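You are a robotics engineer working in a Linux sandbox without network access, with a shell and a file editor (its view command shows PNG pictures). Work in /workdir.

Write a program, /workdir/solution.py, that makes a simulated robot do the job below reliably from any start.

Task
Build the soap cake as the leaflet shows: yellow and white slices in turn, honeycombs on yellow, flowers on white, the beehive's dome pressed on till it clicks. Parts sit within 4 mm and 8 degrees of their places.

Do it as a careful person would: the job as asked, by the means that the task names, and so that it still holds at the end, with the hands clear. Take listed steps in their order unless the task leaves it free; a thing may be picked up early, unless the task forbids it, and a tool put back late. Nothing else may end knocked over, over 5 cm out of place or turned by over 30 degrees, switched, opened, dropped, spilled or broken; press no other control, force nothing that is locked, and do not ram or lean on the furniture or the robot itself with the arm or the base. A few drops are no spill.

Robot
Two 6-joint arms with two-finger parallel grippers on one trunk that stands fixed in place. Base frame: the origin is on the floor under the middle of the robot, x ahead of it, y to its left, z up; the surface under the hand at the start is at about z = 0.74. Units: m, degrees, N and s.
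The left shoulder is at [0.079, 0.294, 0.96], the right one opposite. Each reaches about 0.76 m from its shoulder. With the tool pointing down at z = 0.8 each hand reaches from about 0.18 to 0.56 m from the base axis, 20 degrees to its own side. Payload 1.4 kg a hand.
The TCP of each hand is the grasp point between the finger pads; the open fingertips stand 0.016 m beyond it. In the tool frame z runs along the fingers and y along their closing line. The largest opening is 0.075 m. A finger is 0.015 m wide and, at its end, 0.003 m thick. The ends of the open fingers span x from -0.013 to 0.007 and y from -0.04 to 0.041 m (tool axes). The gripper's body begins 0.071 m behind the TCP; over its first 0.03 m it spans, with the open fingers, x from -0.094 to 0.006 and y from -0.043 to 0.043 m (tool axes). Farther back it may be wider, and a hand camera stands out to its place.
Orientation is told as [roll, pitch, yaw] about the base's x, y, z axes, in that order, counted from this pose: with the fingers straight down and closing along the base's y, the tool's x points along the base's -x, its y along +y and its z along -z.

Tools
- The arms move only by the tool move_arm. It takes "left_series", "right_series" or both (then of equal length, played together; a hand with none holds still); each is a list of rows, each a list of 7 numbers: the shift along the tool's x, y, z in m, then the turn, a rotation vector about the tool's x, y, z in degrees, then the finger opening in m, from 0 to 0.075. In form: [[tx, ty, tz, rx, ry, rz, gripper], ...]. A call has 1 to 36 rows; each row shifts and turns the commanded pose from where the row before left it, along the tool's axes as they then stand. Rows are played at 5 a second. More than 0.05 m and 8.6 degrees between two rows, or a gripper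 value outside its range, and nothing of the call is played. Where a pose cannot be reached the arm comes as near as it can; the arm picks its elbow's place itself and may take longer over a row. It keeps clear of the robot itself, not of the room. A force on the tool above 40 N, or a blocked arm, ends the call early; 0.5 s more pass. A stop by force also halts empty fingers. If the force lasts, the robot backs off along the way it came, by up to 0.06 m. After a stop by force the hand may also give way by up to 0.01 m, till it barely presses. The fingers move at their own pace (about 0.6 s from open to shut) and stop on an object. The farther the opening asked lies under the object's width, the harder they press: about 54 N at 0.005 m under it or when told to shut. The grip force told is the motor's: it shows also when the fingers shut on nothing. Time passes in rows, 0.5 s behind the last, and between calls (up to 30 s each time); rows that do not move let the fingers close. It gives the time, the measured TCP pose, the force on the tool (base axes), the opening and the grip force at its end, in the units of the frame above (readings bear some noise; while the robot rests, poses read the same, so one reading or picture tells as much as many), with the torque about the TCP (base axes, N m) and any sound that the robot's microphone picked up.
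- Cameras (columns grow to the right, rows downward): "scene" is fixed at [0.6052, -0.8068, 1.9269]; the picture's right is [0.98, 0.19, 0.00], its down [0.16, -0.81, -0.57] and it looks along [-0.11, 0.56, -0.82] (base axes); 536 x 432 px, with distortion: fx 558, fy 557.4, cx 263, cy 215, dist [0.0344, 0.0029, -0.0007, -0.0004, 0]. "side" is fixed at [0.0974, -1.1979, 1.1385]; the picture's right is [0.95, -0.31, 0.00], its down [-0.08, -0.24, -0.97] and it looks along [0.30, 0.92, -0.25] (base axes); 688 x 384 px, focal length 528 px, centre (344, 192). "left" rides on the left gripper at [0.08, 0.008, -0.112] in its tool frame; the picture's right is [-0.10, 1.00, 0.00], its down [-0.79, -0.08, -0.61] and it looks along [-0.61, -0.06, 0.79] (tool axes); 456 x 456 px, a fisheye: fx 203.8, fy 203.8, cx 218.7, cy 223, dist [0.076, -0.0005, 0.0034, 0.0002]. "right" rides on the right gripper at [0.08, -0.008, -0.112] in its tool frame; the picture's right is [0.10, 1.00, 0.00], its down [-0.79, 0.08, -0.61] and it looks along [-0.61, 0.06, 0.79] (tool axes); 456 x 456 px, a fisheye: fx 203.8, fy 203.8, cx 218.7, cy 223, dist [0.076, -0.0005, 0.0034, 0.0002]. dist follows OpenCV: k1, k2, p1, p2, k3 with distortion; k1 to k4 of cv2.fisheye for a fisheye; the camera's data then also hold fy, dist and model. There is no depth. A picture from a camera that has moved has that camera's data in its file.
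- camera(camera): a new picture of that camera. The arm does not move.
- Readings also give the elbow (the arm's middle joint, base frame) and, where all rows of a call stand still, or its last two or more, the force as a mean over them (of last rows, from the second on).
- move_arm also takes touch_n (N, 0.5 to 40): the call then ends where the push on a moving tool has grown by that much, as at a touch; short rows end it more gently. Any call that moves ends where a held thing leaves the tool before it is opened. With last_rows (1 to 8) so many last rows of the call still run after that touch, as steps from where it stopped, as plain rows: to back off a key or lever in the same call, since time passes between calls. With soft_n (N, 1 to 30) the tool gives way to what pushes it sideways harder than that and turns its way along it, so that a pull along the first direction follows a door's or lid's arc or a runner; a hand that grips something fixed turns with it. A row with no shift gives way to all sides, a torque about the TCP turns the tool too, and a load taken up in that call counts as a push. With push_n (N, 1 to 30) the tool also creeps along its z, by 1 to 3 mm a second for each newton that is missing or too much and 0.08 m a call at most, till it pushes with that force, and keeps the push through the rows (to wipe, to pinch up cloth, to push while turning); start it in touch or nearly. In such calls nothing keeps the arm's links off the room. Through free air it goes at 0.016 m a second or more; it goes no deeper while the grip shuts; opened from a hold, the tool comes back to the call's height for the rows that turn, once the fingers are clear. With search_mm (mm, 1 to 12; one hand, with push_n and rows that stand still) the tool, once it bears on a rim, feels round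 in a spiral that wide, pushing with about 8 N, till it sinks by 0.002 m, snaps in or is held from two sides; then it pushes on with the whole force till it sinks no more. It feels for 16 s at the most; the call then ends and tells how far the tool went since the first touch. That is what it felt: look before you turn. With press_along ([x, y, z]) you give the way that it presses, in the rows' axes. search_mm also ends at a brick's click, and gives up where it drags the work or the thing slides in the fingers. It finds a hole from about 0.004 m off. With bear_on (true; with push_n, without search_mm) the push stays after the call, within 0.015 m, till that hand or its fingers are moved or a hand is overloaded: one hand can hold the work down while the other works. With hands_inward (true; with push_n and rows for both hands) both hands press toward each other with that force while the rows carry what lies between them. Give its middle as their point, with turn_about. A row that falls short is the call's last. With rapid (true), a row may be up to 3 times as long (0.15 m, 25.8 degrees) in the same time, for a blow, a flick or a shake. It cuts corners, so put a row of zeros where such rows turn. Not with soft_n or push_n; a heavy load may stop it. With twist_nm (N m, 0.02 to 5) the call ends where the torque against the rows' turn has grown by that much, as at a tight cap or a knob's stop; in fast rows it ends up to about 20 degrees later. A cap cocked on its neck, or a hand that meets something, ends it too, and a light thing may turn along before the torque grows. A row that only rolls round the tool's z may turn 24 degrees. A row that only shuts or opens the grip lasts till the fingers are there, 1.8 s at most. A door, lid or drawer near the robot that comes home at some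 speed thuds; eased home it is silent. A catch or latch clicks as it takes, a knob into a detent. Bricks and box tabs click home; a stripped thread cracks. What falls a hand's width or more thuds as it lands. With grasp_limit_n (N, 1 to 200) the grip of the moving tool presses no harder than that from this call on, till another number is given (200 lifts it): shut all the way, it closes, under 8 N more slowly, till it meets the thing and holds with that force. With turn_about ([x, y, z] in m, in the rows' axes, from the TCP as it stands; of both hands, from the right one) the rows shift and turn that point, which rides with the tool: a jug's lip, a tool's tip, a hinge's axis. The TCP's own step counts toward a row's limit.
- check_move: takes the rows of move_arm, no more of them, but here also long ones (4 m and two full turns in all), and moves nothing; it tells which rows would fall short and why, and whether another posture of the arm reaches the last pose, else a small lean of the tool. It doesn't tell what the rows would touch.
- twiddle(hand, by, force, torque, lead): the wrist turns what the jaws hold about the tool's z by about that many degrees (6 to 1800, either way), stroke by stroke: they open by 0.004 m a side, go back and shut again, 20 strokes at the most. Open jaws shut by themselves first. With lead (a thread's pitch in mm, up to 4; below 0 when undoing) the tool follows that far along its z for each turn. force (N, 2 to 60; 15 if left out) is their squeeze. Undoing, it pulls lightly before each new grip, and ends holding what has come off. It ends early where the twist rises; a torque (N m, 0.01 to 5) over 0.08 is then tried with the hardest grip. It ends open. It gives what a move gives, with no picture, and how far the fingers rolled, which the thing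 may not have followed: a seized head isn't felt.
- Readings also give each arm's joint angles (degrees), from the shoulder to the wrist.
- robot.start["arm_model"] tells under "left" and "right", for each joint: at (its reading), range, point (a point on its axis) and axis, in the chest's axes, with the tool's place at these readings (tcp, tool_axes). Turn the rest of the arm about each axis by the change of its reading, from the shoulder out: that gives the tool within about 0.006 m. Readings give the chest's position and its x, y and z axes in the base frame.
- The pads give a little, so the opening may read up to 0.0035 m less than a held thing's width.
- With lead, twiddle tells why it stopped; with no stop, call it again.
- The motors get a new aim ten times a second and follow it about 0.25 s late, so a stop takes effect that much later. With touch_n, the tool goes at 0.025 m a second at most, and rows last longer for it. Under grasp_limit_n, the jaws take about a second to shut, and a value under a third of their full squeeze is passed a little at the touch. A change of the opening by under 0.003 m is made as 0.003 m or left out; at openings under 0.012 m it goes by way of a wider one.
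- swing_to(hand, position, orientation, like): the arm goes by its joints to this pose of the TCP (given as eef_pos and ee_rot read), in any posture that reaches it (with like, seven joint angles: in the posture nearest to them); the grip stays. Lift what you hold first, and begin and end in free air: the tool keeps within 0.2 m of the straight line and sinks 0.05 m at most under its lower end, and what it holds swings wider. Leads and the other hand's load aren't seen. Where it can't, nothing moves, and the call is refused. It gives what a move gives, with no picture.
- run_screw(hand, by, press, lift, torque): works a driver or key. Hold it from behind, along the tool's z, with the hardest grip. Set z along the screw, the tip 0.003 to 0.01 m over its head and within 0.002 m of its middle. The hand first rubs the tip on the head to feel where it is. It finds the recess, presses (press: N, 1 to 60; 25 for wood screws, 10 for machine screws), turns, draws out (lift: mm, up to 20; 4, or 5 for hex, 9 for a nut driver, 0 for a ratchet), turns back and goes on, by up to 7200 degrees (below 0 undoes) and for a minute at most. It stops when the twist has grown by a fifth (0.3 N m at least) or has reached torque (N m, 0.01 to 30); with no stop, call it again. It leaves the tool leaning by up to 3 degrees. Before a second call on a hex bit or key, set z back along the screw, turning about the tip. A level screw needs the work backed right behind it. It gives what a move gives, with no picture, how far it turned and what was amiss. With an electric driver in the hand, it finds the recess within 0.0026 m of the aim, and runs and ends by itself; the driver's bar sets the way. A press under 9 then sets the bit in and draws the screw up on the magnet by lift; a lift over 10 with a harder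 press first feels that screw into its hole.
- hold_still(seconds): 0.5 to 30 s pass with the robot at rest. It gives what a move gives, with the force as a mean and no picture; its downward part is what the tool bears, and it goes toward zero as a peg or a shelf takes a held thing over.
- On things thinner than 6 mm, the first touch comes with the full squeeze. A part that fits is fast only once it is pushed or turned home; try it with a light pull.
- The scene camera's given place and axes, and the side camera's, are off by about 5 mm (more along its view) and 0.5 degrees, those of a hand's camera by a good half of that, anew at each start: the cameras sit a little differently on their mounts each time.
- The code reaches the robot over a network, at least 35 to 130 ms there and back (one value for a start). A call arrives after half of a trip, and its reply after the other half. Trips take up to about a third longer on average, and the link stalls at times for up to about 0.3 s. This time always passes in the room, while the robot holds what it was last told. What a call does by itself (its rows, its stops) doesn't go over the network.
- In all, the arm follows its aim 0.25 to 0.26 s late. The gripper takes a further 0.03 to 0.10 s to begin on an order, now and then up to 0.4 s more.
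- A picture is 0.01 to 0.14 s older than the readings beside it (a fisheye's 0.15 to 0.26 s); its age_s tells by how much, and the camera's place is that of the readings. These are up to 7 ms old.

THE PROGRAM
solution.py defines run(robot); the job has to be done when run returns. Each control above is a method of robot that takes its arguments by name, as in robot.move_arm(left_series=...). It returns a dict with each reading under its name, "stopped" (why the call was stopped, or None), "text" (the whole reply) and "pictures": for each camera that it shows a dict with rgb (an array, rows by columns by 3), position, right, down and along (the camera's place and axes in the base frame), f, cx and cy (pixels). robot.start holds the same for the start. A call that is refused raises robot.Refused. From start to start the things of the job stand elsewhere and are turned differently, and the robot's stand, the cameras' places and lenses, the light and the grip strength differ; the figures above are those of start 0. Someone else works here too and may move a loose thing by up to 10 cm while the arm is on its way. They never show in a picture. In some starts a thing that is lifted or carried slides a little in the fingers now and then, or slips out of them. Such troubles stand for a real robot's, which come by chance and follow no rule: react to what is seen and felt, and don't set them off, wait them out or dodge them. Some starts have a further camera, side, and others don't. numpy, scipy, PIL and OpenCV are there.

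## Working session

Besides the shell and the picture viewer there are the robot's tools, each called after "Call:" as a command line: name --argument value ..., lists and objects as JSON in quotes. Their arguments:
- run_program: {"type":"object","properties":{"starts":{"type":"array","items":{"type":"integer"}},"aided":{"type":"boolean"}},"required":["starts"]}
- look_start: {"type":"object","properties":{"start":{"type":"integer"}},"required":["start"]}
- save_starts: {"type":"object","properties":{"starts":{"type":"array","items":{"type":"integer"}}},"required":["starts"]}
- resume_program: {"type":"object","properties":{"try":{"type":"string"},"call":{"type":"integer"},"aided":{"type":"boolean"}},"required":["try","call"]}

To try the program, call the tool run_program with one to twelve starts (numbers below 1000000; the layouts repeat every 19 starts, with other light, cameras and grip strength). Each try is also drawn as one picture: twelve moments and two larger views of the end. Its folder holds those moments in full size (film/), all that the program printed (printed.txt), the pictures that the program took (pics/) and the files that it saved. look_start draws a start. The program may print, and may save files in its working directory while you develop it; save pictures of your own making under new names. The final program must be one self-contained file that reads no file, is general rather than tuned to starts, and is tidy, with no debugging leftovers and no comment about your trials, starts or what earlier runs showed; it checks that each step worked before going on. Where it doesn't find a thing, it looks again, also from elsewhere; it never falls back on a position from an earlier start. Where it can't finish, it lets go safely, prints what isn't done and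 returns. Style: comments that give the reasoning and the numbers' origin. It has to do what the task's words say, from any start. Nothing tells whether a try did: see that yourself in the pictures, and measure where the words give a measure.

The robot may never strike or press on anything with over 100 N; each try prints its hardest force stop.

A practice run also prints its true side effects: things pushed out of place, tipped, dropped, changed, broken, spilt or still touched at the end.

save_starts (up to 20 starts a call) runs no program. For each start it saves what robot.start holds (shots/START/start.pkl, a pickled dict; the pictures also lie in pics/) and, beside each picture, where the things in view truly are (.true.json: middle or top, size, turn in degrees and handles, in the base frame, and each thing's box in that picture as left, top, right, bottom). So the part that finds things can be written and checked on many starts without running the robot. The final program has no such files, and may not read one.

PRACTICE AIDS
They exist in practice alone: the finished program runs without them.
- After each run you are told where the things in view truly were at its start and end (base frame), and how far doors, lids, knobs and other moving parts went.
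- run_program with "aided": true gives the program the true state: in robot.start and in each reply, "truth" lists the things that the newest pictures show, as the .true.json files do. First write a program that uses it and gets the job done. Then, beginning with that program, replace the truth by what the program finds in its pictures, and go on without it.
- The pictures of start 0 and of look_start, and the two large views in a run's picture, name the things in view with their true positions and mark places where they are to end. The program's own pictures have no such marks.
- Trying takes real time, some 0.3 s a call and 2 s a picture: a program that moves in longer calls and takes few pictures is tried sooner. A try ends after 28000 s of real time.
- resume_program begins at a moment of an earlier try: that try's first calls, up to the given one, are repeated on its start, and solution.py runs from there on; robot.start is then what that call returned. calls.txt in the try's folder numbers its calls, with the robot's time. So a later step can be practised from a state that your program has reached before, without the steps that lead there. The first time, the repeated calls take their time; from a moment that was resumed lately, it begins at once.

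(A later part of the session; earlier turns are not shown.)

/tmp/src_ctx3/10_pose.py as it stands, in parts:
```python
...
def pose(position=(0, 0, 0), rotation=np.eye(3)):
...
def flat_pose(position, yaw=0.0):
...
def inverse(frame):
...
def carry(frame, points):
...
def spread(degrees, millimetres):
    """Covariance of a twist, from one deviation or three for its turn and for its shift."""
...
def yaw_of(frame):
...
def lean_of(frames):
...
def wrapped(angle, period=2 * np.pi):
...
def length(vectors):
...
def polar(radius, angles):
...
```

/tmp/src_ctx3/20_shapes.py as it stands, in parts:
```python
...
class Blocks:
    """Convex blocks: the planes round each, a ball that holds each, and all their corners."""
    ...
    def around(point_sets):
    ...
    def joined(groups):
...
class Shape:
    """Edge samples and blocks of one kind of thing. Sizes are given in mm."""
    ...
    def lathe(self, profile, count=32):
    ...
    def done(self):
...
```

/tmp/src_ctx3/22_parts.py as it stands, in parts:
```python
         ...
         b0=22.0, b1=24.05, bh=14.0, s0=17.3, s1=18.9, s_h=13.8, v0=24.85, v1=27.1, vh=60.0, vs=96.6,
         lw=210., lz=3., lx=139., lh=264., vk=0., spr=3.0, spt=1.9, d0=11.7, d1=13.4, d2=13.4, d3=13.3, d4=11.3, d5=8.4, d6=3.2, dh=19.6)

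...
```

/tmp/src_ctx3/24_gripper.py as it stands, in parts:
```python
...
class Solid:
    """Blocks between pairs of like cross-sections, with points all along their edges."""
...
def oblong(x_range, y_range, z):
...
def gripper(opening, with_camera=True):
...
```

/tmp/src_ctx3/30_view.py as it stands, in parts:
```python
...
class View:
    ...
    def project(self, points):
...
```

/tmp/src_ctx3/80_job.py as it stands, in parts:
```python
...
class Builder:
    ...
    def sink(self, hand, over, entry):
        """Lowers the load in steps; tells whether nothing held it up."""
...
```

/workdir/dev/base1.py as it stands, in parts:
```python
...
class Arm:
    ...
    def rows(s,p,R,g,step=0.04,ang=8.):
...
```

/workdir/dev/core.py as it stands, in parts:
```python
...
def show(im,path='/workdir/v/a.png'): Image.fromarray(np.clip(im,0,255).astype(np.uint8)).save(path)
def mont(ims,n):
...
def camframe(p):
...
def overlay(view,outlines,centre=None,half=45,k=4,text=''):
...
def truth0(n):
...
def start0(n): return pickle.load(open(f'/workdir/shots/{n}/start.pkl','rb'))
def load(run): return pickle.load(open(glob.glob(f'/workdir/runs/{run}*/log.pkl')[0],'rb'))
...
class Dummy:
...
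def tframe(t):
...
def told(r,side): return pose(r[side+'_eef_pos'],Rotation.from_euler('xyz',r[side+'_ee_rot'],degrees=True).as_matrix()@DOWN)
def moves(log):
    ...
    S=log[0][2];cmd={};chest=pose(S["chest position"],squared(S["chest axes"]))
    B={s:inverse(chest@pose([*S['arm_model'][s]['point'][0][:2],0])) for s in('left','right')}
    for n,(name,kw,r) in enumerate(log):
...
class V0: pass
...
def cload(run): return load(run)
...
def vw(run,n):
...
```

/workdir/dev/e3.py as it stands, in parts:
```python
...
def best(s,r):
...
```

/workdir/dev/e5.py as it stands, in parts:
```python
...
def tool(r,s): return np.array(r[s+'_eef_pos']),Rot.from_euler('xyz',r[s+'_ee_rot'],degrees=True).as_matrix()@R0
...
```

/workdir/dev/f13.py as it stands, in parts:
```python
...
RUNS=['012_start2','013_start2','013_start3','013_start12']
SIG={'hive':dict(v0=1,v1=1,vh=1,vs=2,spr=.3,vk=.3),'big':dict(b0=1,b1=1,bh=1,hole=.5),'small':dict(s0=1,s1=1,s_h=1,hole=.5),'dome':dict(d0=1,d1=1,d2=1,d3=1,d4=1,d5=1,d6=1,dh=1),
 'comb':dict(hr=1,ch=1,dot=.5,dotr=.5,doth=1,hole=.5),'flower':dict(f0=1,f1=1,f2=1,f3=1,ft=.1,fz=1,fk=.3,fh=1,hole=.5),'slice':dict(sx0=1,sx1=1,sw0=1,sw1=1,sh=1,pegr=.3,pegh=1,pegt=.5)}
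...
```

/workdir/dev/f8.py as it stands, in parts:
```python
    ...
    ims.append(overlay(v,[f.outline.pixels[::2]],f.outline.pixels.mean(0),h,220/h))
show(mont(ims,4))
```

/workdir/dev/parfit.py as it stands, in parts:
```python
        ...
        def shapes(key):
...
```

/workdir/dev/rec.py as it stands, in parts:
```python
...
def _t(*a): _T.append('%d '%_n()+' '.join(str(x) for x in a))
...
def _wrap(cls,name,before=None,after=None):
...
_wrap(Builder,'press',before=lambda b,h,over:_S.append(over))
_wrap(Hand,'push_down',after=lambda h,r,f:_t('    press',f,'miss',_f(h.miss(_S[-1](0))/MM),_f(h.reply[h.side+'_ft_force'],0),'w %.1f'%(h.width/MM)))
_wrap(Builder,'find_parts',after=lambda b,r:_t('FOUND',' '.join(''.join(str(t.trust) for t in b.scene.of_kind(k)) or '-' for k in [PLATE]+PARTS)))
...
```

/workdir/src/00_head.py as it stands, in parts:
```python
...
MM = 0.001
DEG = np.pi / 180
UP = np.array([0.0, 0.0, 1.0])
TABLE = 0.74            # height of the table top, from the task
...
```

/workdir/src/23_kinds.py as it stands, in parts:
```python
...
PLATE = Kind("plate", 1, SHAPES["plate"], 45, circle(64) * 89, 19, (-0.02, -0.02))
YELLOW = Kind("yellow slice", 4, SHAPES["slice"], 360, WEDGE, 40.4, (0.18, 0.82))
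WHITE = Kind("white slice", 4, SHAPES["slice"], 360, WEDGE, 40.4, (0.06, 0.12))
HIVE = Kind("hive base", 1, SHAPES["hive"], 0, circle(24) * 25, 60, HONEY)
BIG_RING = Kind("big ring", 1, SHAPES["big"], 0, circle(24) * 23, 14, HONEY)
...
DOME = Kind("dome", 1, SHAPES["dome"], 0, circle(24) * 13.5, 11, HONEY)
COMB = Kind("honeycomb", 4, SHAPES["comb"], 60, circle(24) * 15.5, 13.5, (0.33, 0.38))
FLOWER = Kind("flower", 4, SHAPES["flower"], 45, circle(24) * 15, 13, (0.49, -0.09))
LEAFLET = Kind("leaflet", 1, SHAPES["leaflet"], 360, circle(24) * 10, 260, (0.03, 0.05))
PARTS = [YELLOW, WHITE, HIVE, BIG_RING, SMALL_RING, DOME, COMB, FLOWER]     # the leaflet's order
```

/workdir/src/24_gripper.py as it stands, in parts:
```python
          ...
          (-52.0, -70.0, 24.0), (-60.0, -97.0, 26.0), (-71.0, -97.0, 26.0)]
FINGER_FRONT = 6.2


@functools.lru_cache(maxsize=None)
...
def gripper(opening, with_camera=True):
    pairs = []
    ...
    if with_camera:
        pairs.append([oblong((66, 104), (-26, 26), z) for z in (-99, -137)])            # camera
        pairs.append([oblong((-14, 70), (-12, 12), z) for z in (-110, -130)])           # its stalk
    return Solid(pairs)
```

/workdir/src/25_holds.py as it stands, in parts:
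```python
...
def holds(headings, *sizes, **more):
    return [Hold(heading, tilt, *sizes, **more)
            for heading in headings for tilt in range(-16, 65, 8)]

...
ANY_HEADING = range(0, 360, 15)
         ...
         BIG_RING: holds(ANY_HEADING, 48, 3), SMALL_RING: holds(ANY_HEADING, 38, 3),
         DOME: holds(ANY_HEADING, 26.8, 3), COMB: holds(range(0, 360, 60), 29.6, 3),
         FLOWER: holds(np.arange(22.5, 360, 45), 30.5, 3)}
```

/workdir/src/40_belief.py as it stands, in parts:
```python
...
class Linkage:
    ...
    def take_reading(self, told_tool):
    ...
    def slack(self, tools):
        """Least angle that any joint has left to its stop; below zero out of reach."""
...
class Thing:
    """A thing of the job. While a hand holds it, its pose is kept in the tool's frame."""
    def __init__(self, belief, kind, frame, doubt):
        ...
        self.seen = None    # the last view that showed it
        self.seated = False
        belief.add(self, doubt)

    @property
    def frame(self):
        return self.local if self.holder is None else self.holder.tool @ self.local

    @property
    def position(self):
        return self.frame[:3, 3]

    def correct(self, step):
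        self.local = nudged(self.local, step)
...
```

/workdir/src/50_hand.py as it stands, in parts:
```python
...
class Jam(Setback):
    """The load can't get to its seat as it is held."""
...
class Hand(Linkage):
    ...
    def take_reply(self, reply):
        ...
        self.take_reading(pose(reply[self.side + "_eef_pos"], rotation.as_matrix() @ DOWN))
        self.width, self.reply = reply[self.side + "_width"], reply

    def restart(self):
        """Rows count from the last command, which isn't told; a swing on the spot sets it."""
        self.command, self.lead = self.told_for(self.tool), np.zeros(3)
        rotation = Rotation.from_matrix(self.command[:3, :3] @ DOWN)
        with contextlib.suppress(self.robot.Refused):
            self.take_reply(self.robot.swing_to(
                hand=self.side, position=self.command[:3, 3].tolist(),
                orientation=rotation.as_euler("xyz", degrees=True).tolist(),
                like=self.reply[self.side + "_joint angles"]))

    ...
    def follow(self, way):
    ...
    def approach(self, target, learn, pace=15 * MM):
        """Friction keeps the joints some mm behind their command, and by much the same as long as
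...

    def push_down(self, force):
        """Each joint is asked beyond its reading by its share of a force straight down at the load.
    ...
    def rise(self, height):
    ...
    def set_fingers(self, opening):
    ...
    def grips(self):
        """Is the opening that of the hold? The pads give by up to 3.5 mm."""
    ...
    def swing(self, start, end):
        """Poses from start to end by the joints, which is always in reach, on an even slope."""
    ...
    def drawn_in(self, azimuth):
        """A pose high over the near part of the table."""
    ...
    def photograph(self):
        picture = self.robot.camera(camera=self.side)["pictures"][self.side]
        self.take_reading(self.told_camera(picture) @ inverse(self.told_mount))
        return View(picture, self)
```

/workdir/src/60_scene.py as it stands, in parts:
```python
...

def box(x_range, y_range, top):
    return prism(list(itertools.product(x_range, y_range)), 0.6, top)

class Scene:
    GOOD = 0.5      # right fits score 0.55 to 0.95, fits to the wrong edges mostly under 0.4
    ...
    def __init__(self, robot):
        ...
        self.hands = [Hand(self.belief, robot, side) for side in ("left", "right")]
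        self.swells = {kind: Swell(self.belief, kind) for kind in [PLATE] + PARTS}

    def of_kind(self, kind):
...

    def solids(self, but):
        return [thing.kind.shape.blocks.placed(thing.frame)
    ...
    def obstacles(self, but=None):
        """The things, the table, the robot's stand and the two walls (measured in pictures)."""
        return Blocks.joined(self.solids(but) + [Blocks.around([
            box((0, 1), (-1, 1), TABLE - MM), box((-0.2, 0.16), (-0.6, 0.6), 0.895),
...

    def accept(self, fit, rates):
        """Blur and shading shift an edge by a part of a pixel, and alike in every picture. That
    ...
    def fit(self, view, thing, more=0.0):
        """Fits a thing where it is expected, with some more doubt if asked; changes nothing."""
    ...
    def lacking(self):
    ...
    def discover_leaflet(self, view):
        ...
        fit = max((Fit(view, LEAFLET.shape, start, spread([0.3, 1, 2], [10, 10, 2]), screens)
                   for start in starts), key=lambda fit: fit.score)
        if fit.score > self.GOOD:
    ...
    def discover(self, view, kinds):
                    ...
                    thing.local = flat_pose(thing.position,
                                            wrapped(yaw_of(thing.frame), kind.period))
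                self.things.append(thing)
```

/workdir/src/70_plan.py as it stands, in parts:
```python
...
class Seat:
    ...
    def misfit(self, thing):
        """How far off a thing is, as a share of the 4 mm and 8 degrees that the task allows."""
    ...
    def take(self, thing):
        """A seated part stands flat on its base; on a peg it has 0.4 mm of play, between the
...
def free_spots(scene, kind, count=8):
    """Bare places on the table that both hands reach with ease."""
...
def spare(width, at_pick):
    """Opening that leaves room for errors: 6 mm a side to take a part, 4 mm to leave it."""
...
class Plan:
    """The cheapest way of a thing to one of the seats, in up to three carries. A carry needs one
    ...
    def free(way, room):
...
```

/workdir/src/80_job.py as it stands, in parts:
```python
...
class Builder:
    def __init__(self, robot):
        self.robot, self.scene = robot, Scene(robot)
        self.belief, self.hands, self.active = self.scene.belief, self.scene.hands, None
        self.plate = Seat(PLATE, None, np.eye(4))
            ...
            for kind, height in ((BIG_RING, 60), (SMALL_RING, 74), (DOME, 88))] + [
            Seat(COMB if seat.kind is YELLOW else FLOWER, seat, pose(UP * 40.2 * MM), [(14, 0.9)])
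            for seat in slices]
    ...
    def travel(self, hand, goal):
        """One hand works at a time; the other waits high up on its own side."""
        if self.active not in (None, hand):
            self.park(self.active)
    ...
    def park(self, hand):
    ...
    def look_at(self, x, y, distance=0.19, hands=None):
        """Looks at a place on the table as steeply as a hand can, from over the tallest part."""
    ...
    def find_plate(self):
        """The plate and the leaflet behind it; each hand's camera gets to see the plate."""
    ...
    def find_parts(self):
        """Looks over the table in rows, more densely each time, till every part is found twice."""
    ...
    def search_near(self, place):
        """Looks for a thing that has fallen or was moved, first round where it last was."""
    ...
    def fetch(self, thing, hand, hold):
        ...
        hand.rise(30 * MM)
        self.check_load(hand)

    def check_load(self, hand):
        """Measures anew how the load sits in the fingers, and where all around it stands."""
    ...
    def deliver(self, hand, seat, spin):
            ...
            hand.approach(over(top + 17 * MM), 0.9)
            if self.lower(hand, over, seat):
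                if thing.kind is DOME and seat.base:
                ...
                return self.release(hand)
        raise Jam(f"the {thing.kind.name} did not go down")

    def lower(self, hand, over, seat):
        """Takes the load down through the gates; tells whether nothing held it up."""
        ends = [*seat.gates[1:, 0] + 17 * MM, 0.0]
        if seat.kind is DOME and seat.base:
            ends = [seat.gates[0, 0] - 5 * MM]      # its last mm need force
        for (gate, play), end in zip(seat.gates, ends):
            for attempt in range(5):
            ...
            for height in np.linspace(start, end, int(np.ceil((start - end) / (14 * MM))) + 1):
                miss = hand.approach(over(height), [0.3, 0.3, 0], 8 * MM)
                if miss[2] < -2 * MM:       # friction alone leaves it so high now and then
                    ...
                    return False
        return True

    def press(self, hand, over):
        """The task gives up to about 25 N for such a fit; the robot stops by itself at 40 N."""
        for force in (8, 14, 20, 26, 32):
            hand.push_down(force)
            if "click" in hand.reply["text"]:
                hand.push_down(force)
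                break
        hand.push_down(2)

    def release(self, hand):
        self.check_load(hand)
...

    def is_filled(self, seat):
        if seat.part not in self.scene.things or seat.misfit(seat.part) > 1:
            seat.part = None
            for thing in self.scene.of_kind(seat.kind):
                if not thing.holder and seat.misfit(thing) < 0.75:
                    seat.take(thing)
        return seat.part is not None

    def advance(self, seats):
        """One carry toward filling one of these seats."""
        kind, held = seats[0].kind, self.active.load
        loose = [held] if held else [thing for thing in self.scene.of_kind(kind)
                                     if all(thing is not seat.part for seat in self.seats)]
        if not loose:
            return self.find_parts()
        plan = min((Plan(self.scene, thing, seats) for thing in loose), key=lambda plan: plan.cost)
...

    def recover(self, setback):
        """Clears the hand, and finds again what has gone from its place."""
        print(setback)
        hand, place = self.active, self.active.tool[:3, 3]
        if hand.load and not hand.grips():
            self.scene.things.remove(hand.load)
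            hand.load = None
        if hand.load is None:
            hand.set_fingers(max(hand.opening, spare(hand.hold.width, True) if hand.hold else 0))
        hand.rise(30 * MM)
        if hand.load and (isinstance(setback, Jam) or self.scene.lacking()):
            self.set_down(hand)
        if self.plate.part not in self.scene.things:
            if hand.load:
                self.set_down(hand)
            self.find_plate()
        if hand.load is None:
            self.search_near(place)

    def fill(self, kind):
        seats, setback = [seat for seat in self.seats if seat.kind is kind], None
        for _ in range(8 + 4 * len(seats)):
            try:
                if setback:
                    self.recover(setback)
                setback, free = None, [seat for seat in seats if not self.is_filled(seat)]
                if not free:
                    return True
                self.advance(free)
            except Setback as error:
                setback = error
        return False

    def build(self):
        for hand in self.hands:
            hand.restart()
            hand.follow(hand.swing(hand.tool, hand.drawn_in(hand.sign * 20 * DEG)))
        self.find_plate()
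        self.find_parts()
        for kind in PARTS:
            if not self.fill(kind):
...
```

```bash
cd /workdir/dev; cat parfit.py setg.py; sed -i "s/^RUNS=.*/RUNS=['013_start12','014_start0','014_start12']/" f13.py; (timeout 550 python f13.py dome big > /tmp/a1 2>&1 &  timeout 550 python f13.py small comb > /tmp/a2 2>&1; wait); cut -c1-220 /tmp/a1 /tmp/a2; python - <<'E'
from core import *
L=cload('014_start12')
for n in (413,414): print({k:v for k,v in L[n][2].items() if not k.startswith(('left','right','chest','text'))}, L[n][2]['text'][-60:])
E
```

```text
from core import *
def parfit(build,G,sig,groups,iters=4,reach=(2,1.5,1,.8,.8,.8),verbose=True):
    """groups: list of dict(frame, doubt, prior(frame), obs=[(view,key,others)]); build(G,key)->Shape"""
    names=list(sig);G0=dict(G)
    for it in range(iters):
        cache={}
        def shapes(key):
            if key not in cache:
                S=build(G,key);D=[]
                for n in names:
                    for e in (1e-4,-1e-4):
                        S2=build({**G,n:G[n]+e},key)
                        if S2.points.shape==S.points.shape: D.append((S2.points-S.points)/e);break
                    else: D.append(S.points*0)
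                cache[key]=S,np.array(D)
            return cache[key]
        A=np.diag([1/sig[n]**2 for n in names]);b=A@np.array([G0[n]-G[n] for n in names]);keep=[];sc=[]
        for g in groups:
            Hn=np.zeros((6+len(names),)*2);bn=np.zeros(6+len(names));P=np.linalg.inv(g['doubt']);Hn[:6,:6]=P;bn[:6]=P@twist_between(g['frame'],g['prior'])
            for v,key,others,*rel in g['obs']:
                S,D=shapes(key);X=g['frame']@rel[0] if rel else g['frame'];o=Outline(v,S,X,others)
                if o.size<20: continue
                r=reach[min(it,len(reach)-1)];gaps,clear=o.gaps(r);w=o.weights*clear/(1+(gaps/(.6*r))**2)**2*o.WORTH/o.BLUR**2/np.sqrt(150*o.size)
                R=o.rates(g['frame'][:3,3]);J=np.hstack([R,np.einsum('pnk,nk->np',D[:,o.index]@X[:3,:3].T,R[:,3:])])
                Hn+=J.T*w@J;bn+=J.T@(w*gaps);sc.append(o.weights@(clear*np.exp(-gaps**2))/o.weights.sum())
            K=np.linalg.solve(Hn[:6,:6],np.c_[Hn[:6,6:],bn[:6]]);A+=Hn[6:,6:]-Hn[6:,:6]@K[:,:-1];b+=bn[6:]-Hn[6:,:6]@K[:,-1];keep.append(K)
        d=np.linalg.solve(A,b)
        for n,x in zip(names,d): G[n]+=x
        for g,K in zip(groups,keep): g['frame']=nudged(g['frame'],K[:,-1]-K[:,:-1]@d)
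        if verbose: print('score %.3f'%np.mean(sc),end='; ')
    sd=np.sqrt(np.diag(np.linalg.inv(A)))
    print({n:'%.2f(%.2f)'%(G[n],s) for n,s in zip(names,sd)})
    return G
import re,sys
s=open('/workdir/src/22_parts.py').read()
for a in sys.argv[1:]:
    k,v=a.split('=');s,n=re.subn(r'(?<=[ (])%s=[-\d.]+'%k,f'{k}={v}',s,count=1);assert n,k
open('/workdir/src/22_parts.py','w').write(s)
dome {'d0': 11.7, 'd1': 13.4, 'd2': 13.4, 'd3': 13.3, 'd4': 11.3, 'd5': 8.4, 'd6': 3.2, 'dh': 19.6}
16 views; believed dz -0.73
score 0.813; score 0.874; score 0.879; score 0.879; score 0.878; {'d0': '10.95(0.29)', 'd1': '13.35(0.09)', 'd2': '13.38(0.10)', 'd3': '13.34(0.06)', 'd4': '11.34(0.18)', 'd5': '7.79(0.48)', 'd6': '3.20(1.00)', 'dh': '19
big {'b0': 22.0, 'b1': 24.05, 'bh': 14.0, 'hole': 3.4}
16 views; believed dz -0.63
score 0.747; score 0.801; score 0.807; score 0.806; score 0.806; {'b0': '21.90(0.04)', 'b1': '24.01(0.05)', 'bh': '14.02(0.07)', 'hole': '3.49(0.05)'}
small {'s0': 17.3, 's1': 18.9, 's_h': 13.8, 'hole': 3.4}
21 views; believed dz -0.7
score 0.776; score 0.816; score 0.818; score 0.818; score 0.817; {'s0': '17.19(0.04)', 's1': '18.75(0.05)', 's_h': '13.48(0.07)', 'hole': '3.38(0.07)'}
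comb {'hr': 17.0, 'ch': 13.3, 'dot': 10.2, 'dotr': 4.2, 'doth': 12.3, 'hole': 3.4}
10 views; believed dz 0.16
score 0.823; score 0.846; score 0.846; score 0.845; score 0.844; {'hr': '16.94(0.06)', 'ch': '13.78(0.12)', 'dot': '10.20(0.06)', 'dotr': '4.09(0.06)', 'doth': '12.63(0.14)', 'hole': '3.40(0.09)'}
{'stopped': None, 'time_s': 667.3, 'heard': 'snap', 'pictures': {}} , 0.0002], [0.0, 1.0, 0.0], [-0.0002, 0.0, 1.0]]
heard: snap
{'stopped': None, 'time_s': 669.7, 'pictures': {}} : [[1.0, 0.0, 0.0003], [0.0, 1.0, 0.0], [-0.0003, 0.0, 1.0]]
```

```bash
cd /workdir/dev; cat > t8.py <<'E'
from core import *
ims=[]
for n in (377,382,387,399,404,409):
    v=vw('014_start12',n);t=[t for t in v.info['things'] if t[0]=='dome'][0];c=v.project(t[1][:3,3]+UP*.008)
    ims.append(overlay(v,[],c,26,7,str(n)))
show(mont(ims,3))
E
python t8.py
```

```text
(no output)
```

View /workdir/v/a.png

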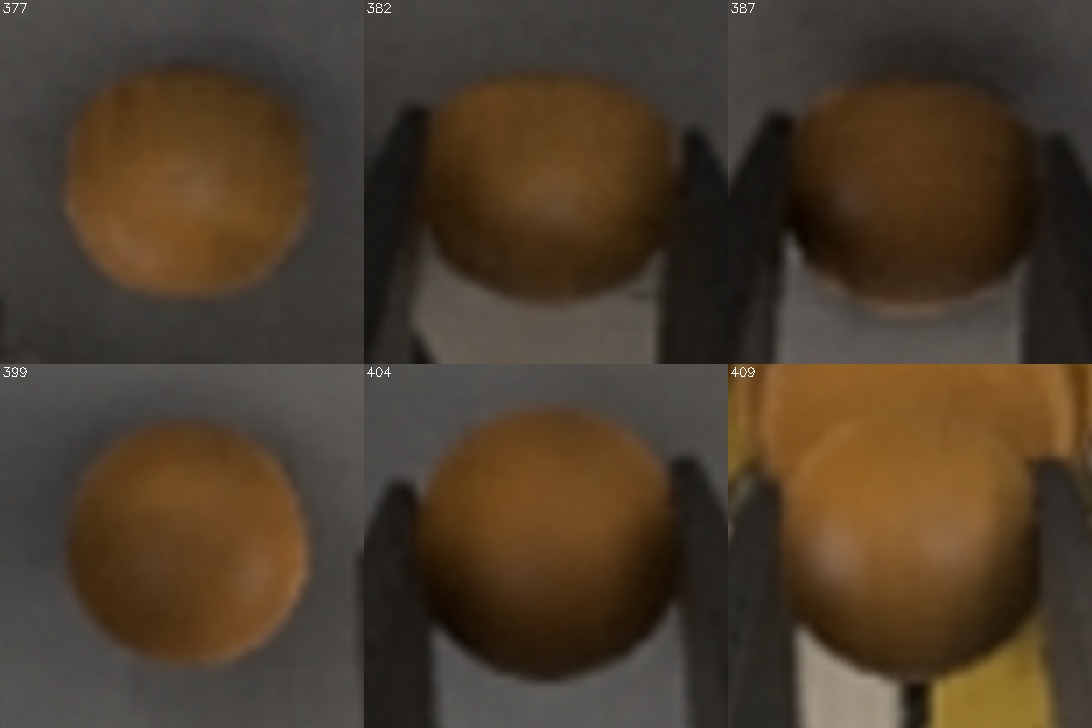

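```bash
cd /workdir/dev; python - <<'E'
import re
s=open('/workdir/src/22_parts.py').read()
s=s.replace("d0=11.7, d1=13.4, d2=13.4, d3=13.3, d4=11.3, d5=8.4, d6=3.2, dh=19.6","dr=13.5, dz=6.5")
s=re.sub(r"    shapes\['dome'\] = .*\n","    slopes = np.linspace(-np.arcsin(g['dz'] / g['dr']), np.pi / 2, 12)\n    shapes['dome'] = Shape().lathe([(0, 0), *polar(g['dr'], slopes) + [0, g['dz']]]).done()\n",s)
open('/workdir/src/22_parts.py','w').write(s)
s=open('f13.py').read();s=s.replace("dict(d0=1,d1=1,d2=1,d3=1,d4=1,d5=1,d6=1,dh=1)","dict(dr=1,dz=1)");open('f13.py','w').write(s)
E
(timeout 550 python f13.py dome flower > /tmp/a1 2>&1 &  timeout 550 python f13.py hive slice > /tmp/a2 2>&1; wait); cut -c1-320 /tmp/a1 /tmp/a2
```

```text
dome {'dr': 13.5, 'dz': 6.5}
16 views; believed dz -0.73
score 0.787; score 0.850; score 0.860; score 0.858; score 0.854; {'dr': '13.78(0.04)', 'dz': '5.66(0.26)'}
flower {'f0': 16.05, 'f1': 15.85, 'f2': 14.55, 'f3': 12.4, 'ft': 0.88, 'fz': 11.6, 'fk': 0.5, 'fh': 13.1, 'hole': 3.4}
12 views; believed dz 0.23
score 0.665; score 0.655; score 0.650; score 0.628; score 0.624; {'f0': '15.91(0.12)', 'f1': '15.76(0.10)', 'f2': '14.35(0.14)', 'f3': '11.55(0.23)', 'ft': '0.93(0.01)', 'fz': '11.58(0.27)', 'fk': '0.52(0.08)', 'fh': '13.06(0.16)', 'hole': '3.29(0.08)'}
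hive {'v0': 24.85, 'v1': 27.1, 'vh': 60.0, 'vs': 96.6, 'spr': 3.0, 'vk': 0.0}
6 views; believed dz -0.02
score 0.564; score 0.623; score 0.648; score 0.651; score 0.651; {'v0': '24.52(0.14)', 'v1': '27.00(0.12)', 'vh': '60.52(0.30)', 'vs': '96.51(0.35)', 'spr': '3.00(0.07)', 'vk': '0.02(0.05)'}
slice {'sx0': -30.9, 'sx1': 24.0, 'sw0': 10.05, 'sw1': 30.5, 'sh': 40.2, 'pegr': 3.1, 'pegh': 54.0, 'pegt': 1.65}
24 views; believed dz 0.37
score 0.740; score 0.826; score 0.833; score 0.833; score 0.832; {'sx0': '-30.79(0.09)', 'sx1': '23.84(0.07)', 'sw0': '10.01(0.04)', 'sw1': '30.34(0.05)', 'sh': '40.52(0.12)', 'pegr': '3.05(0.03)', 'pegh': '54.05(0.15)', 'pegt': '1.65(0.06)'}
```

```bash
cd /workdir/dev; python - <<'E'
import re
s=open('/workdir/src/22_parts.py').read()
s=s.replace("dr=13.5, dz=6.5","dr=13.5, dz=6.5, dv=13.1, d0=11.2, d1=13.1, dz1=2.5")
s=re.sub(r"    slopes = .*\n    shapes\['dome'\] = .*\n","    cap = polar(1.0, np.linspace(0, np.pi / 2, 8)) * [g['dr'], g['dv']] + [0, g['dz']]\n    shapes['dome'] = Shape().lathe([(0, 0), (g['d0'], 0), (g['d1'], g['dz1']), *cap]).done()\n",s)
open('/workdir/src/22_parts.py','w').write(s)
s=open('f13.py').read();s=s.replace("dict(dr=1,dz=1)","dict(dr=1,dz=1,dv=1,d0=1,d1=1)");open('f13.py','w').write(s)
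E
timeout 550 python f13.py dome
```

```text
dome {'dr': 13.5, 'dz': 6.5, 'dv': 13.1, 'd0': 11.2, 'd1': 13.1}
16 views; believed dz -0.73
score 0.781; score 0.859; score 0.870; score 0.869; score 0.867; {'dr': '13.57(0.06)', 'dz': '7.56(0.35)', 'dv': '12.38(0.45)', 'd0': '11.16(0.27)', 'd1': '13.35(0.10)'}
```

```bash
cd /workdir; cp -r src /tmp/src_ctx4; python dev/setg.py dr=13.5 dz=7.5 dv=12.3 d0=11.1 d1=13.3 ch=13.7 doth=12.6 dotr=4.1 hr=16.95 sh=40.4 v0=24.7 v1=27.05 vh=60.2 s0=17.2 s1=18.85 s_h=13.7 b0=21.9 b1=24.0 sw1=30.4 sx1=23.9
cat > dev/ed.py <<'E'
def ed(name,*pairs):
    import glob
    f=glob.glob('/workdir/src/%s*'%name)[0] if name[0].isdigit() else '/workdir/dev/'+name
    s=open(f).read()
    for a,b in zip(pairs[::2],pairs[1::2]):
        if isinstance(a,tuple):
            i=s.index(a[0]);j=s.index(a[1],i+1) if a[1] else len(s);assert s.count(a[0])==1,a;s=s[:i]+b+s[j:]
        else:
            assert s.count(a)==1,(s.count(a),a);s=s.replace(a,b)
    open(f,'w').write(s)
E
cd dev; python - <<'E'
from ed import ed
ed('25',"range(-16, 65, 8)","range(-32, 65, 8)","holds(ANY_HEADING, 26.8, 3)","holds(ANY_HEADING, 27, 4)")
ed('40',"        self.seated = False\n","        self.seated, self.clicked = False, False\n")
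ed('50',"""        self.width, self.reply = reply[self.side + "_width"], reply
""","""        self.width, self.reply = reply[self.side + "_width"], reply
        self.push = reply[self.side + "_ft_force"][2]
        self.listen(reply)

    def listen(self, reply):
        \"\"\"The dome is heard to snap on, and to pop when it comes off again.\"\"\"
        sounds = str(reply.get("heard"))
        if self.load and self.load.kind is DOME:
            snaps = "snap" in sounds or "click" in sounds
            self.load.clicked = (self.load.clicked or snaps) and "pop" not in sounds
""",
"    def push_down(self, force):",'''    def sink(self, target):
        """Friction leaves the hand high now and then, so it is asked deeper until it is down or
        meets something: in free air the upward force reads 3 N at most. Tells if it is down."""
        miss = self.approach(target, 0.3, 8 * MM)
        for _ in range(5):
            if miss[2] > -2 * MM or self.push > 7:
                break
            self.lead[2] += 0.4 * max(miss[2], -6 * MM)
            miss = self.approach(target, 0, 8 * MM)
        return miss[2] > -3.5 * MM

    def push_down(self, force):''',
('        picture = self.robot.camera(','        self.take_reading(self.told_camera'),'''        reply = self.robot.camera(camera=self.side)
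        picture = reply["pictures"][self.side]
        self.listen(reply)
''')
ed('60',('def box(','class Scene'),'''def box(*ranges):
    return np.array(list(itertools.product(*ranges)), float)


''',
('    @property\n    def middle','    def solids'),'''    @property
    def middle(self):
        """The table is laid out about the plate, unless that was moved away from the leaflet."""
        middle = self.first_plate
        for leaflet in self.of_kind(LEAFLET):
            middle = np.clip(middle, leaflet.position[1] - 0.03, leaflet.position[1] + 0.03)
        return middle

''',
"        self.swells = {kind","        self.first_plate = 0.0\n        self.swells = {kind",
('        return Blocks.joined(self.solids(but) + [Blocks.around([','    def accept'),'''        feet = [box((0, 0.13), (y - 0.06, y + 0.06), (0.86, 1.0)) for y in (-0.3, 0.3)]
        return Blocks.joined(self.solids(but) + [Blocks.around([
            box((0, 1), (-1, 1), (0.6, TABLE - MM)), box((-0.2, 0.164), (-0.46, 0.46), (0.795, 0.865)),
            *feet, box((0.91, 1), (-1, 1), (0.6, 1.5)),
            box((0, 1), (self.middle + 0.64, 1), (0.6, 1.5))])])

''',
"for start in starts), key=lambda fit: fit.score)","for start in starts), key=lambda fit: fit.score * fit.size ** 0.7)",
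"""                                            wrapped(yaw_of(thing.frame), kind.period))
""","""                                            wrapped(yaw_of(thing.frame), kind.period))
                    if not self.of_kind(LEAFLET):
                        self.first_plate = thing.position[1]
""")
ed('80',"pose(UP * 40.2 * MM)","pose(UP * 40.4 * MM)",
('            if self.lower(hand, over, seat):','        raise Jam(f"the {thing'),'''            down = self.lower(hand, over, seat)
            if thing.kind is DOME and seat.base:
                down = thing.clicked or down and self.press(hand, over)
            if down:
                return self.release(hand)
''',
('        ends = [*seat.gates','        for (gate, play)'),'        ends = [*seat.gates[1:, 0] + 17 * MM, 0.0]\n',
('                miss = hand.approach(over(height), [0.3','        return True'),'''                if not hand.sink(over(height)):
                    return False
''',
('    def press(','    def release'),'''    def press(self, hand, over):
        """The task gives up to about 25 N for such a fit; the robot stops by itself at 40 N."""
        for force in range(8, 36, 3):
            if not hand.load.clicked and hand.push < 35:
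                hand.push_down(force)
        hand.approach(over(0), 0)
        return hand.load.clicked

''',
"        self.check_load(hand)\n        thing, hand.load = hand.load, None\n","        with contextlib.suppress(Setback):      # it is down, so it needs the fingers no more\n            self.check_load(hand)\n        thing, hand.load = hand.load, None\n",
('    def is_filled','    def advance'),'''    def is_filled(self, seat):
        if seat.base.part is None:
            seat.part = None
        elif seat.part not in self.scene.things or seat.misfit(seat.part) > 1:
            seat.part = None
            for thing in self.scene.of_kind(seat.kind):
                if (not thing.holder and seat.misfit(thing) < 0.75
                        and (thing.clicked or thing.kind is not DOME)):
                    seat.take(thing)
        return seat.part is not None

    def empty_seats(self):
        return [seat for seat in self.seats if not self.is_filled(seat)]

''',
"        kind, held = seats[0].kind, self.active.load\n","        kind, held = seats[0].kind, self.active.load\n        if held and held.kind is not kind:\n            return self.set_down(self.active)\n",
('    def recover(',None),'''    def recover(self, setback):
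        """Clears the hand, and finds again what has gone from its place."""
        print(setback)
        hand, place = self.active, self.active.tool[:3, 3]
        if hand.load and hand.load.clicked:     # lifting it would pull the whole hive out
            self.release(hand)
        if hand.load and not hand.grips():
            self.scene.things.remove(hand.load)
            hand.load = None
        if hand.load is None:
            hand.set_fingers(max(hand.opening, spare(hand.hold.width, True) if hand.hold else 0))
        hand.rise(30 * MM)
        if hand.load and (isinstance(setback, Jam) or self.scene.lacking()
                          or self.plate.part not in self.scene.things):
            self.set_down(hand)
        if hand.load is None and self.plate.part in self.scene.things:
            self.search_near(place)

    def step(self):
        """Does the next thing that is needed; tells when the cake is found to be complete."""
        if self.plate.part not in self.scene.things:
            self.find_plate()
            self.find_parts()
        empty = self.empty_seats()
        if empty:
            kind = min((seat.kind for seat in empty), key=PARTS.index)
            self.advance([seat for seat in empty if seat.kind is kind])
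            return False
        for hand in sorted(self.hands, key=lambda hand: hand is not self.active):
            self.look_at(*self.plate.part.position[:2], hands=[hand])
        return not self.empty_seats()

    def build(self):
        for hand in self.hands:
            hand.restart()
            hand.follow(hand.swing(hand.tool, hand.drawn_in(hand.sign * 20 * DEG)))
        self.active = self.hands[0]
        setback, fewest, idle = None, len(self.seats), 0
        while idle < 14:
            try:
                if setback:
                    self.recover(setback)
                setback = None
                if self.step():
                    break
            except Setback as error:
                setback = error
            empty = len(self.empty_seats())
            fewest, idle = min(fewest, empty), 0 if empty < fewest else idle + 1
        self.finish()

    def finish(self):
        """Leaves the hands empty and clear, and tells what isn't done."""
        with contextlib.suppress(Setback):
            if self.active.load:
                self.set_down(self.active)
        with contextlib.suppress(Setback):
            self.park(self.active)
        missing = [seat.kind.name for seat in self.empty_seats()]
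        print("not in place: " + ", ".join(missing) if missing else "the cake is complete")


def run(robot):
    Builder(robot).build()
''',
"self.belief, self.hands, self.active = self.scene.belief, self.scene.hands, None","self.belief, self.hands = self.scene.belief, self.scene.hands\n        self.active = self.hands[0]",
"        self.active = self.hands[0]\n        setback","        setback",
"if self.active not in (None, hand):","if self.active is not hand:")
ed('rec.py',"_wrap(Hand,'push_down',after=lambda h,r,f:_t('    press',f,","_wrap(Hand,'push_down',after=lambda h,r,f:_t('    press',f,h.load.clicked,")
E
cat > p1.py <<'E'
from core import *
# plan every seat for every layout's plate, from a comfortable place
def make(n,plate=None):
    b=Builder(Dummy(start0(n)));T=[t for t in truth0(n) if t['name']=='cake plate'][0]
    P=flat_pose([*T['centre'][:2],TABLE],wrapped(T['yaw']*DEG,45*DEG)) if plate is None else plate
    def add(k,F): t=Thing(b.belief,k,F,spread(1,1));t.trust=2;b.scene.things.append(t);return t
    b.plate.part=add(PLATE,P);add(LEAFLET,flat_pose(P[:3,3]+[.21,0,0]));b.scene.first_plate=P[1,3];return b,add
def desc(p):
    if p.cost==np.inf: return 'INF'
    T=p.seat.frame@p.spin@p.hold.tool
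    return '%.0f%s'%(p.cost,p.hand.side[0])
if __name__=='__main__':
  for n in map(int,sys.argv[1:]):
    b,add=make(n);out=[];t0=time.time()
    for k in PARTS:
        for s in [s for s in b.seats if s.kind is k]:
            t=add(k,flat_pose([.3,b.plate.part.position[1]+(.17 if k in (YELLOW,WHITE,HIVE) else -.2),TABLE],1.));out.append(desc(Plan(b.scene,t,[s])));t.local=s.frame;s.part=t
    print(n,b.plate.part.position[:2],'%.0f'%(yaw_of(b.plate.part.frame)/DEG),' '.join(out),'%.0fs'%(time.time()-t0),flush=True)
E
(python p1.py 0 1 2 3 4 5 6 7 8 9 > /tmp/a1 2>&1 & python p1.py 10 11 12 13 14 15 16 17 18 > /tmp/a2 2>&1; wait); cat /tmp/a1 /tmp/a2
```

```text
0 [0.49 0.06] 0 8l 4l 6l 7l 6l 6l 6l 8l 4l 5l 5l 5l 6l 5l 5l 6r 5l 5l 5l 6l 2s
1 [0.49 0.26] 0 4l 4l 4l 5l 6l 6l 6l 6l 4l 4l 4l 4l 5l 4l 4l 4l 4l 5l 4l 4l 3s
2 [ 0.49 -0.04] 0 6r 5l 4r 4r 8r 6r 6r 6r 4r 4r 4r 5r 6r 5r 4r 4r 6r 4r 5r 5r 2s
3 [0.49 0.06] 0 8l 4l 6l 7l 6l 6l 6l 8l 4l 5l 5l 5l 6l 5l 5l 6r 5l 5l 5l 6l 2s
4 [ 0.51 -0.05] 0 6r 6l 4r 4r 9r 6r 6r 7r 4r 5r 5r 5r 7r 6r 4r 4r 7r 5r 5r 6r 2s
5 [0.49 0.06] 0 8l 4l 6l 7l 6l 6l 6l 8l 4l 5l 5l 5l 6l 5l 5l 6r 5l 5l 5l 6l 2s
6 [ 0.47 -0.04] -2 6r 5l 4r 4r 8l 6l 6r 6r 4r 4r 4r 5r 6r 5r 4r 4r 6r 4r 5r 5r 3s
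7 [ 0.49 -0.04] 0 6r 5l 4r 4r 8r 6r 6r 6r 4r 4r 4r 5r 6r 5r 4r 4r 6r 4r 5r 5r 2s
8 [ 0.49 -0.1 ] 0 5r 5r 4r 4r 8r 6r 6r 6r 4r 4r 4r 4r 6r 5r 4r 4r 6r 4r 5r 5r 3s
9 [0.49 0.01] 0 9l 4l 6l 8r 7l 6l 7l 8r 5l 5r 5r 5r 8l 6l 4r 5r 6l 5r 5r 6r 2s
10 [ 0.49 -0.04] 0 6r 5l 4r 4r 8r 6r 6r 6r 4r 4r 4r 5r 6r 5r 4r 4r 6r 4r 5r 5r 2s
11 [0.49 0.06] 0 8l 4l 6l 7l 6l 6l 6l 8l 4l 5l 5l 5l 6l 5l 5l 6r 5l 5l 5l 6l 2s
12 [0.49 0.06] 0 8l 4l 6l 7l 6l 6l 6l 8l 4l 5l 5l 5l 6l 5l 5l 6r 5l 5l 5l 6l 2s
13 [ 0.49 -0.04] 0 6r 5l 4r 4r 8r 6r 6r 6r 4r 4r 4r 5r 6r 5r 4r 4r 6r 4r 5r 5r 2s
14 [ 0.46 -0.05] 0 5r 5l 4r 4r 7l 6l 6r 6r 4r 4r 4r 4r 5r 5r 4r 4r 6r 4r 5r 4r 3s
15 [ 0.48 -0.04] 1 6r 5l 4r 4r 8r 6l 6r 6r 4r 4r 4r 4r 6r 5r 4r 4r 6r 4r 5r 5r 3s
16 [ 0.49 -0.04] -2 6r 5l 4r 4r 8l 6r 6r 6r 4r 4r 5r 5r 6r 5r 4r 4r 6r 4r 5r 5r 2s
17 [ 0.49 -0.1 ] 0 5r 5r 4r 4r 8r 6r 6r 6r 4r 4r 4r 4r 6r 5r 4r 4r 6r 4r 5r 5r 3s
18 [0.49 0.05] 2 8l 4l 6l 7l 6l 6l 6l 8l 4l 4l 5l 5l 6l 5l 5r 5r 5l 5l 5l 6l 2s
```

```bash
cd /workdir/dev; cat > p2.py <<'E'
from p1 import *
rng=np.random.default_rng(0);n=int(sys.argv[1]);b,add=make(n);m=b.plate.part.position[1];rows={}
for k in (YELLOW,COMB,FLOWER,BIG_RING):
    spots=free_spots(b.scene,k)
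    for x in (.19,.21,.24,.4,.6,.66,.70):
        line=''
        for y in np.arange(.58,-.6,-.083):
            if length(np.array([x,m+y])-b.plate.part.position[:2])<.14 or x>.66 and abs(y)<.24: line+=' ';continue
            bad=0
            for yaw in rng.uniform(0,6.28)+np.array([0,.35,.7+1.05]):
                t=add(k,flat_pose([x,m+y,TABLE],yaw));bad+=Plan(b.scene,t,spots).cost==np.inf;b.scene.things.remove(t)
            line+='.123'[bad]
        rows.setdefault(x,[]).append(line)
print(n,m)
for x,r in rows.items(): print('%.2f'%x,' | '.join(r))
E
(timeout 560 python p2.py 0 > /tmp/a1 2>&1 & timeout 560 python p2.py 8 > /tmp/a2 2>&1; wait); cat /tmp/a1 /tmp/a2; python - <<'E'
from core import *
for n in range(19):
    T=truth0(n);m=[t for t in T if t['name']=='cake plate'][0]['centre'][1];P=np.array([t['centre'][:2] for t in T]);print(n,'x %.2f %.2f y %.2f %.2f'%(P[:,0].min(),P[:,0].max(),P[:,1].min()-m,P[:,1].max()-m),end=' | ')
E
```

```text
0 0.055
0.19 ............... | ............... | ............... | ...............
0.21 ............... | ............... | ............... | ...............
0.24 ............... | ............... | ............... | ...............
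0.40 ......   ...... | ......   ...... | ......   ...... | ......   ......
0.60 ......   ...... | ......   ...... | ......   ...... | ......   ......
0.66 ............... | 3.......1...... | 3.......1...... | 3..............
0.70 .....     ..... | 33...     ....1 | 33...     ....1 | 33...     .....
8 -0.095
0.19 ............... | ............... | ............... | ...............
0.21 ............... | ............... | ............... | ...............
0.24 ............... | ............... | ............... | ...............
0.40 ......   ...... | ......   ...... | ......   ...... | ......   ......
0.60 ......   ...... | ......   ...... | ......   ...... | ......   ......
0.66 ............... | ......2......13 | ......1.......3 | ..............3
0.70 .....     ....3 | 1....     ..133 | .....     ...33 | .....     ...33
0 x 0.20 0.76 y -0.43 0.47 | 1 x 0.21 0.71 y -0.46 0.40 | 2 x 0.28 0.67 y -0.44 0.48 | 3 x 0.31 0.72 y -0.36 0.47 | 4 x 0.29 0.76 y -0.30 0.45 | 5 x 0.23 0.71 y -0.49 0.39 | 6 x 0.28 0.73 y -0.45 0.45 | 7 x 0.26 0.70 y -0.31 0.46 | 8 x 0.24 0.67 y -0.50 0.47 | 9 x 0.27 0.76 y -0.48 0.44 | 10 x 0.27 0.72 y -0.46 0.47 | 11 x 0.26 0.71 y -0.42 0.41 | 12 x 0.22 0.68 y -0.46 0.47 | 13 x 0.33 0.71 y -0.41 0.47 | 14 x 0.21 0.77 y -0.47 0.46 | 15 x 0.30 0.69 y -0.46 0.50 | 16 x 0.28 0.67 y -0.44 0.56 | 17 x 0.26 0.74 y -0.44 0.45 | 18 x 0.29 0.76 y -0.41 0.49 | 
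```

```bash
cd /workdir/dev; cat > p3.py <<'E'
from p1 import *
for n in map(int,sys.argv[1:]):
    b,add=make(n);out=[]
    for t in truth0(n):
        if t['name'] in KN and KN[t['name']] is not PLATE: add(KN[t['name']],tframe(t))
        elif t['name']!='cake plate': out.append(t['name'])
    for k in (YELLOW,WHITE,COMB,FLOWER):
        for s in [s for s in b.seats if s.kind is k]:
            L=[t for t in b.scene.of_kind(k) if not t.seated];free=[q for q in b.seats if q.kind is k and not q.part]
            if not L: continue
            p=min((Plan(b.scene,t,free) for t in L),key=lambda p:p.cost)
            if p.cost==np.inf: out.append('INF %s %s'%(k.name,[t.position[:2].round(2) for t in L]));break
            T=p.thing.frame@p.hold.tool;tilt=(np.pi-lean_of(T))/DEG
            out.append('%.0f'%p.cost+('(%.2f,%.2f t%.0f s%.0f)'%(*p.thing.position[:2],tilt,p.hand.slack(T)/DEG) if tilt>47 else ''))
            s=p.seat if p.seat.base else free[0];p.thing.local=s.frame;p.thing.seated=True;s.part=p.thing
        if k is WHITE:
            for s in b.seats[8:12]: s.part=add(s.kind,s.frame)
    print(n,' '.join(out),flush=True)
E
(timeout 560 python p3.py 0 1 2 3 4 5 6 7 8 9 > /tmp/a1 2>&1 & timeout 560 python p3.py 10 11 12 13 14 15 16 17 18 > /tmp/a2 2>&1; wait); cat /tmp/a1 /tmp/a2
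```

```text
0 4 4 8 18(0.75,0.43 t64 s21) 6 6 6 16 4 6 8 9 5 6 10
1 4 4 8 16(0.71,0.56 t56 s10) 6 6 6 17(0.64,0.65 t48 s8) 4 4 5 8 4 6 9
2 5 5 6 12 6 7 7 14 4 4 6 16 4 5 6
3 4 4 5 7 6 6 7 13 4 6 10 14(0.72,-0.25 t48 s4) 5 6 7
4 4 6 8 12 7 8 8 19(0.76,0.24 t56 s7) 4 4 8 13 5 5 14(0.71,-0.34 t48 s25)
5 4 4 5 12 6 6 7 17(0.71,0.40 t48 s23) 4 6 8 12(0.70,-0.23 t48 s25) 5 6 8
6 4 5 8 9 6 6 11 17(0.64,0.01 t48 s27) 4 4 6 15(0.73,-0.42 t48 s5) 4 5 9
7 5 5 7 10 6 7 12 16 4 4 5 6 4 5 13
8 6 7 8 10 6 9 10 10 4 4 6 10 4 5 5
9 4 4 6 14(0.74,0.29 t56 s18) 6 6 8 15(0.72,0.38 t48 s17) 4 5 9 INF honeycomb [array([ 0.76, -0.32])] 5 5 6
10 5 5 11 15(0.72,0.30 t56 s23) 6 7 9 14(0.65,0.04 t48 s29) 4 4 9 10 4 5 5
11 4 4 5 7 6 6 6 18(0.71,0.45 t48 s19) 4 4 6 12 5 9 10
12 4 4 5 16(0.69,0.52 t48 s19) 6 6 6 11 5 6 8 9 5 6 8
13 5 5 12 15(0.71,0.31 t48 s4) 6 7 7 10 4 9 13(0.70,-0.44 t48 s11) 13(0.66,-0.14 t48 s9) 4 5 5
14 4 5 8 9 6 6 7 19(0.76,0.34 t56 s6) 4 5 13(0.71,-0.39 t48 s11) INF honeycomb [array([ 0.66, -0.13])] 4 4 7
15 5 5 8 9 6 7 7 11 4 4 6 12 4 5 8
16 5 5 5 11 6 7 7 10 4 4 6 10 4 5 5
17 5 6 6 9 7 9 11 12 4 4 5 6 4 5 17(0.74,-0.35 t48 s1)
18 4 4 5 14 6 6 7 17(0.73,0.41 t56 s24) 5 5 5 13 5 6 INF flower [array([ 0.76, -0.3 ])]
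```

```bash
cd /workdir/dev; cat > t9.py <<'E'
from core import *
def proj(p,P):
    K=np.array([[p['f'],0,p['cx']],[0,p.get('fy',p['f']),p['cy']],[0,0,1.]]);L=carry(inverse(camframe(p)),P)
    return cv2.projectPoints(L,np.zeros(3),np.zeros(3),K,np.array(p.get('dist',[0,0,0,0,0]),float))[0][:,0]
ims=[];best=[]
for n in range(19):
    S=start0(n)
    if 'side' not in S['pictures']: continue
    T=told(S,'right');p=S['pictures']['side'];c=proj(p,carry(T,[[.02,0,-.07]]))[0];d=length(T[:3,3]-p['position'])
    if c[1]>55: best.append((d,n))
for d,n in sorted(best)[:2]:
    S=start0(n);T=told(S,'right');p=S['pictures']['side'];c=proj(p,carry(T,[[.005,0,-.07]]))[0]
    v=V0();v.rgb=(255*(p['rgb']/255)**.6).astype(np.uint8);g=gripper(75)
    ims.append(overlay(v,[proj(p,carry(T,g.skin)),proj(p,np.array([S['pictures']['right']['position']]))],c,85,3.6,'%d %.2f'%(n,d)))
show(mont(ims,2))
E
python t9.py
```

```text
(no output)
```

View /workdir/v/a.png

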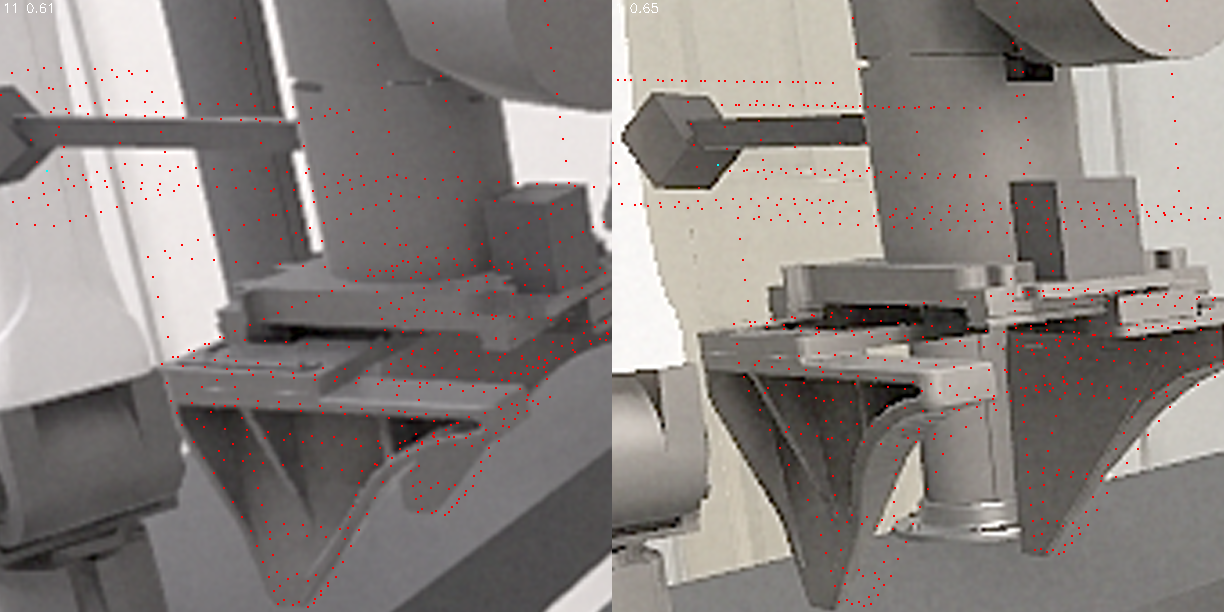

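```bash
cd /workdir/dev; python - <<'E'
from ed import ed
ed('24',("        pairs.append([oblong((66, 104)","    return Solid(pairs)"),'''        pairs.append([[(x, y, z) for x, z in CAMERA] for y in (-22, 22)])
        pairs.append([oblong((-14, 80), (-14, 14), z) for z in (-114, -126)])           # its stalk
''',"FINGER_FRONT = 6.2\n","FINGER_FRONT = 6.2\nCAMERA = [(90.0, -104.0), (103.0, -121.0), (83.0, -136.5), (70.0, -119.5)]      # x and z\n")
s=open('t9.py').read().replace("[[.005,0,-.07]]","[[.07,0,-.11]]").replace("c,85,3.6","c,35,5").replace("[:2]","[:4]").replace("mont(ims,2)","mont(ims,4)");open('t9.py','w').write(s)
from core import *
D=[]
for n in range(19):
    for t in truth0(n):
        c=np.array(t['centre']);D.append((min(length(c[:2]-[.0596,s*.3]) for s in (1,-1)).round(3),n,t['name'][-9:],c[:2].round(3).tolist(),t.get('yaw')))
for d in sorted(D)[::-1][:14]: print(*d)
print(start0(0)['arm_model']['left']['point'][0])
E
python t9.py
```

```text
0.708 14 oap slice [0.766, 0.344] -136.0
0.707 0 oap slice [0.755, 0.43] -114.0
0.703 4 oap slice [0.759, 0.232] 59.0
0.702 1 oap slice [0.709, 0.567] -87.0
0.699 9 honeycomb [0.758, -0.317] 33.0
0.697 18 ap flower [0.757, -0.305] -49.0
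0.683 17 ap flower [0.741, -0.35] 13.0
0.683 9 oap slice [0.743, 0.291] 73.0
0.68 6 honeycomb [0.729, -0.419] 103.0
0.678 1 oap slice [0.638, 0.654] -109.0
0.673 18 oap slice [0.724, 0.409] -63.0
0.666 11 oap slice [0.71, 0.445] 178.0
0.664 10 oap slice [0.724, 0.308] -102.0
0.664 9 oap slice [0.718, 0.384] -91.0
[0.06, 0.3, -0.0409]
```

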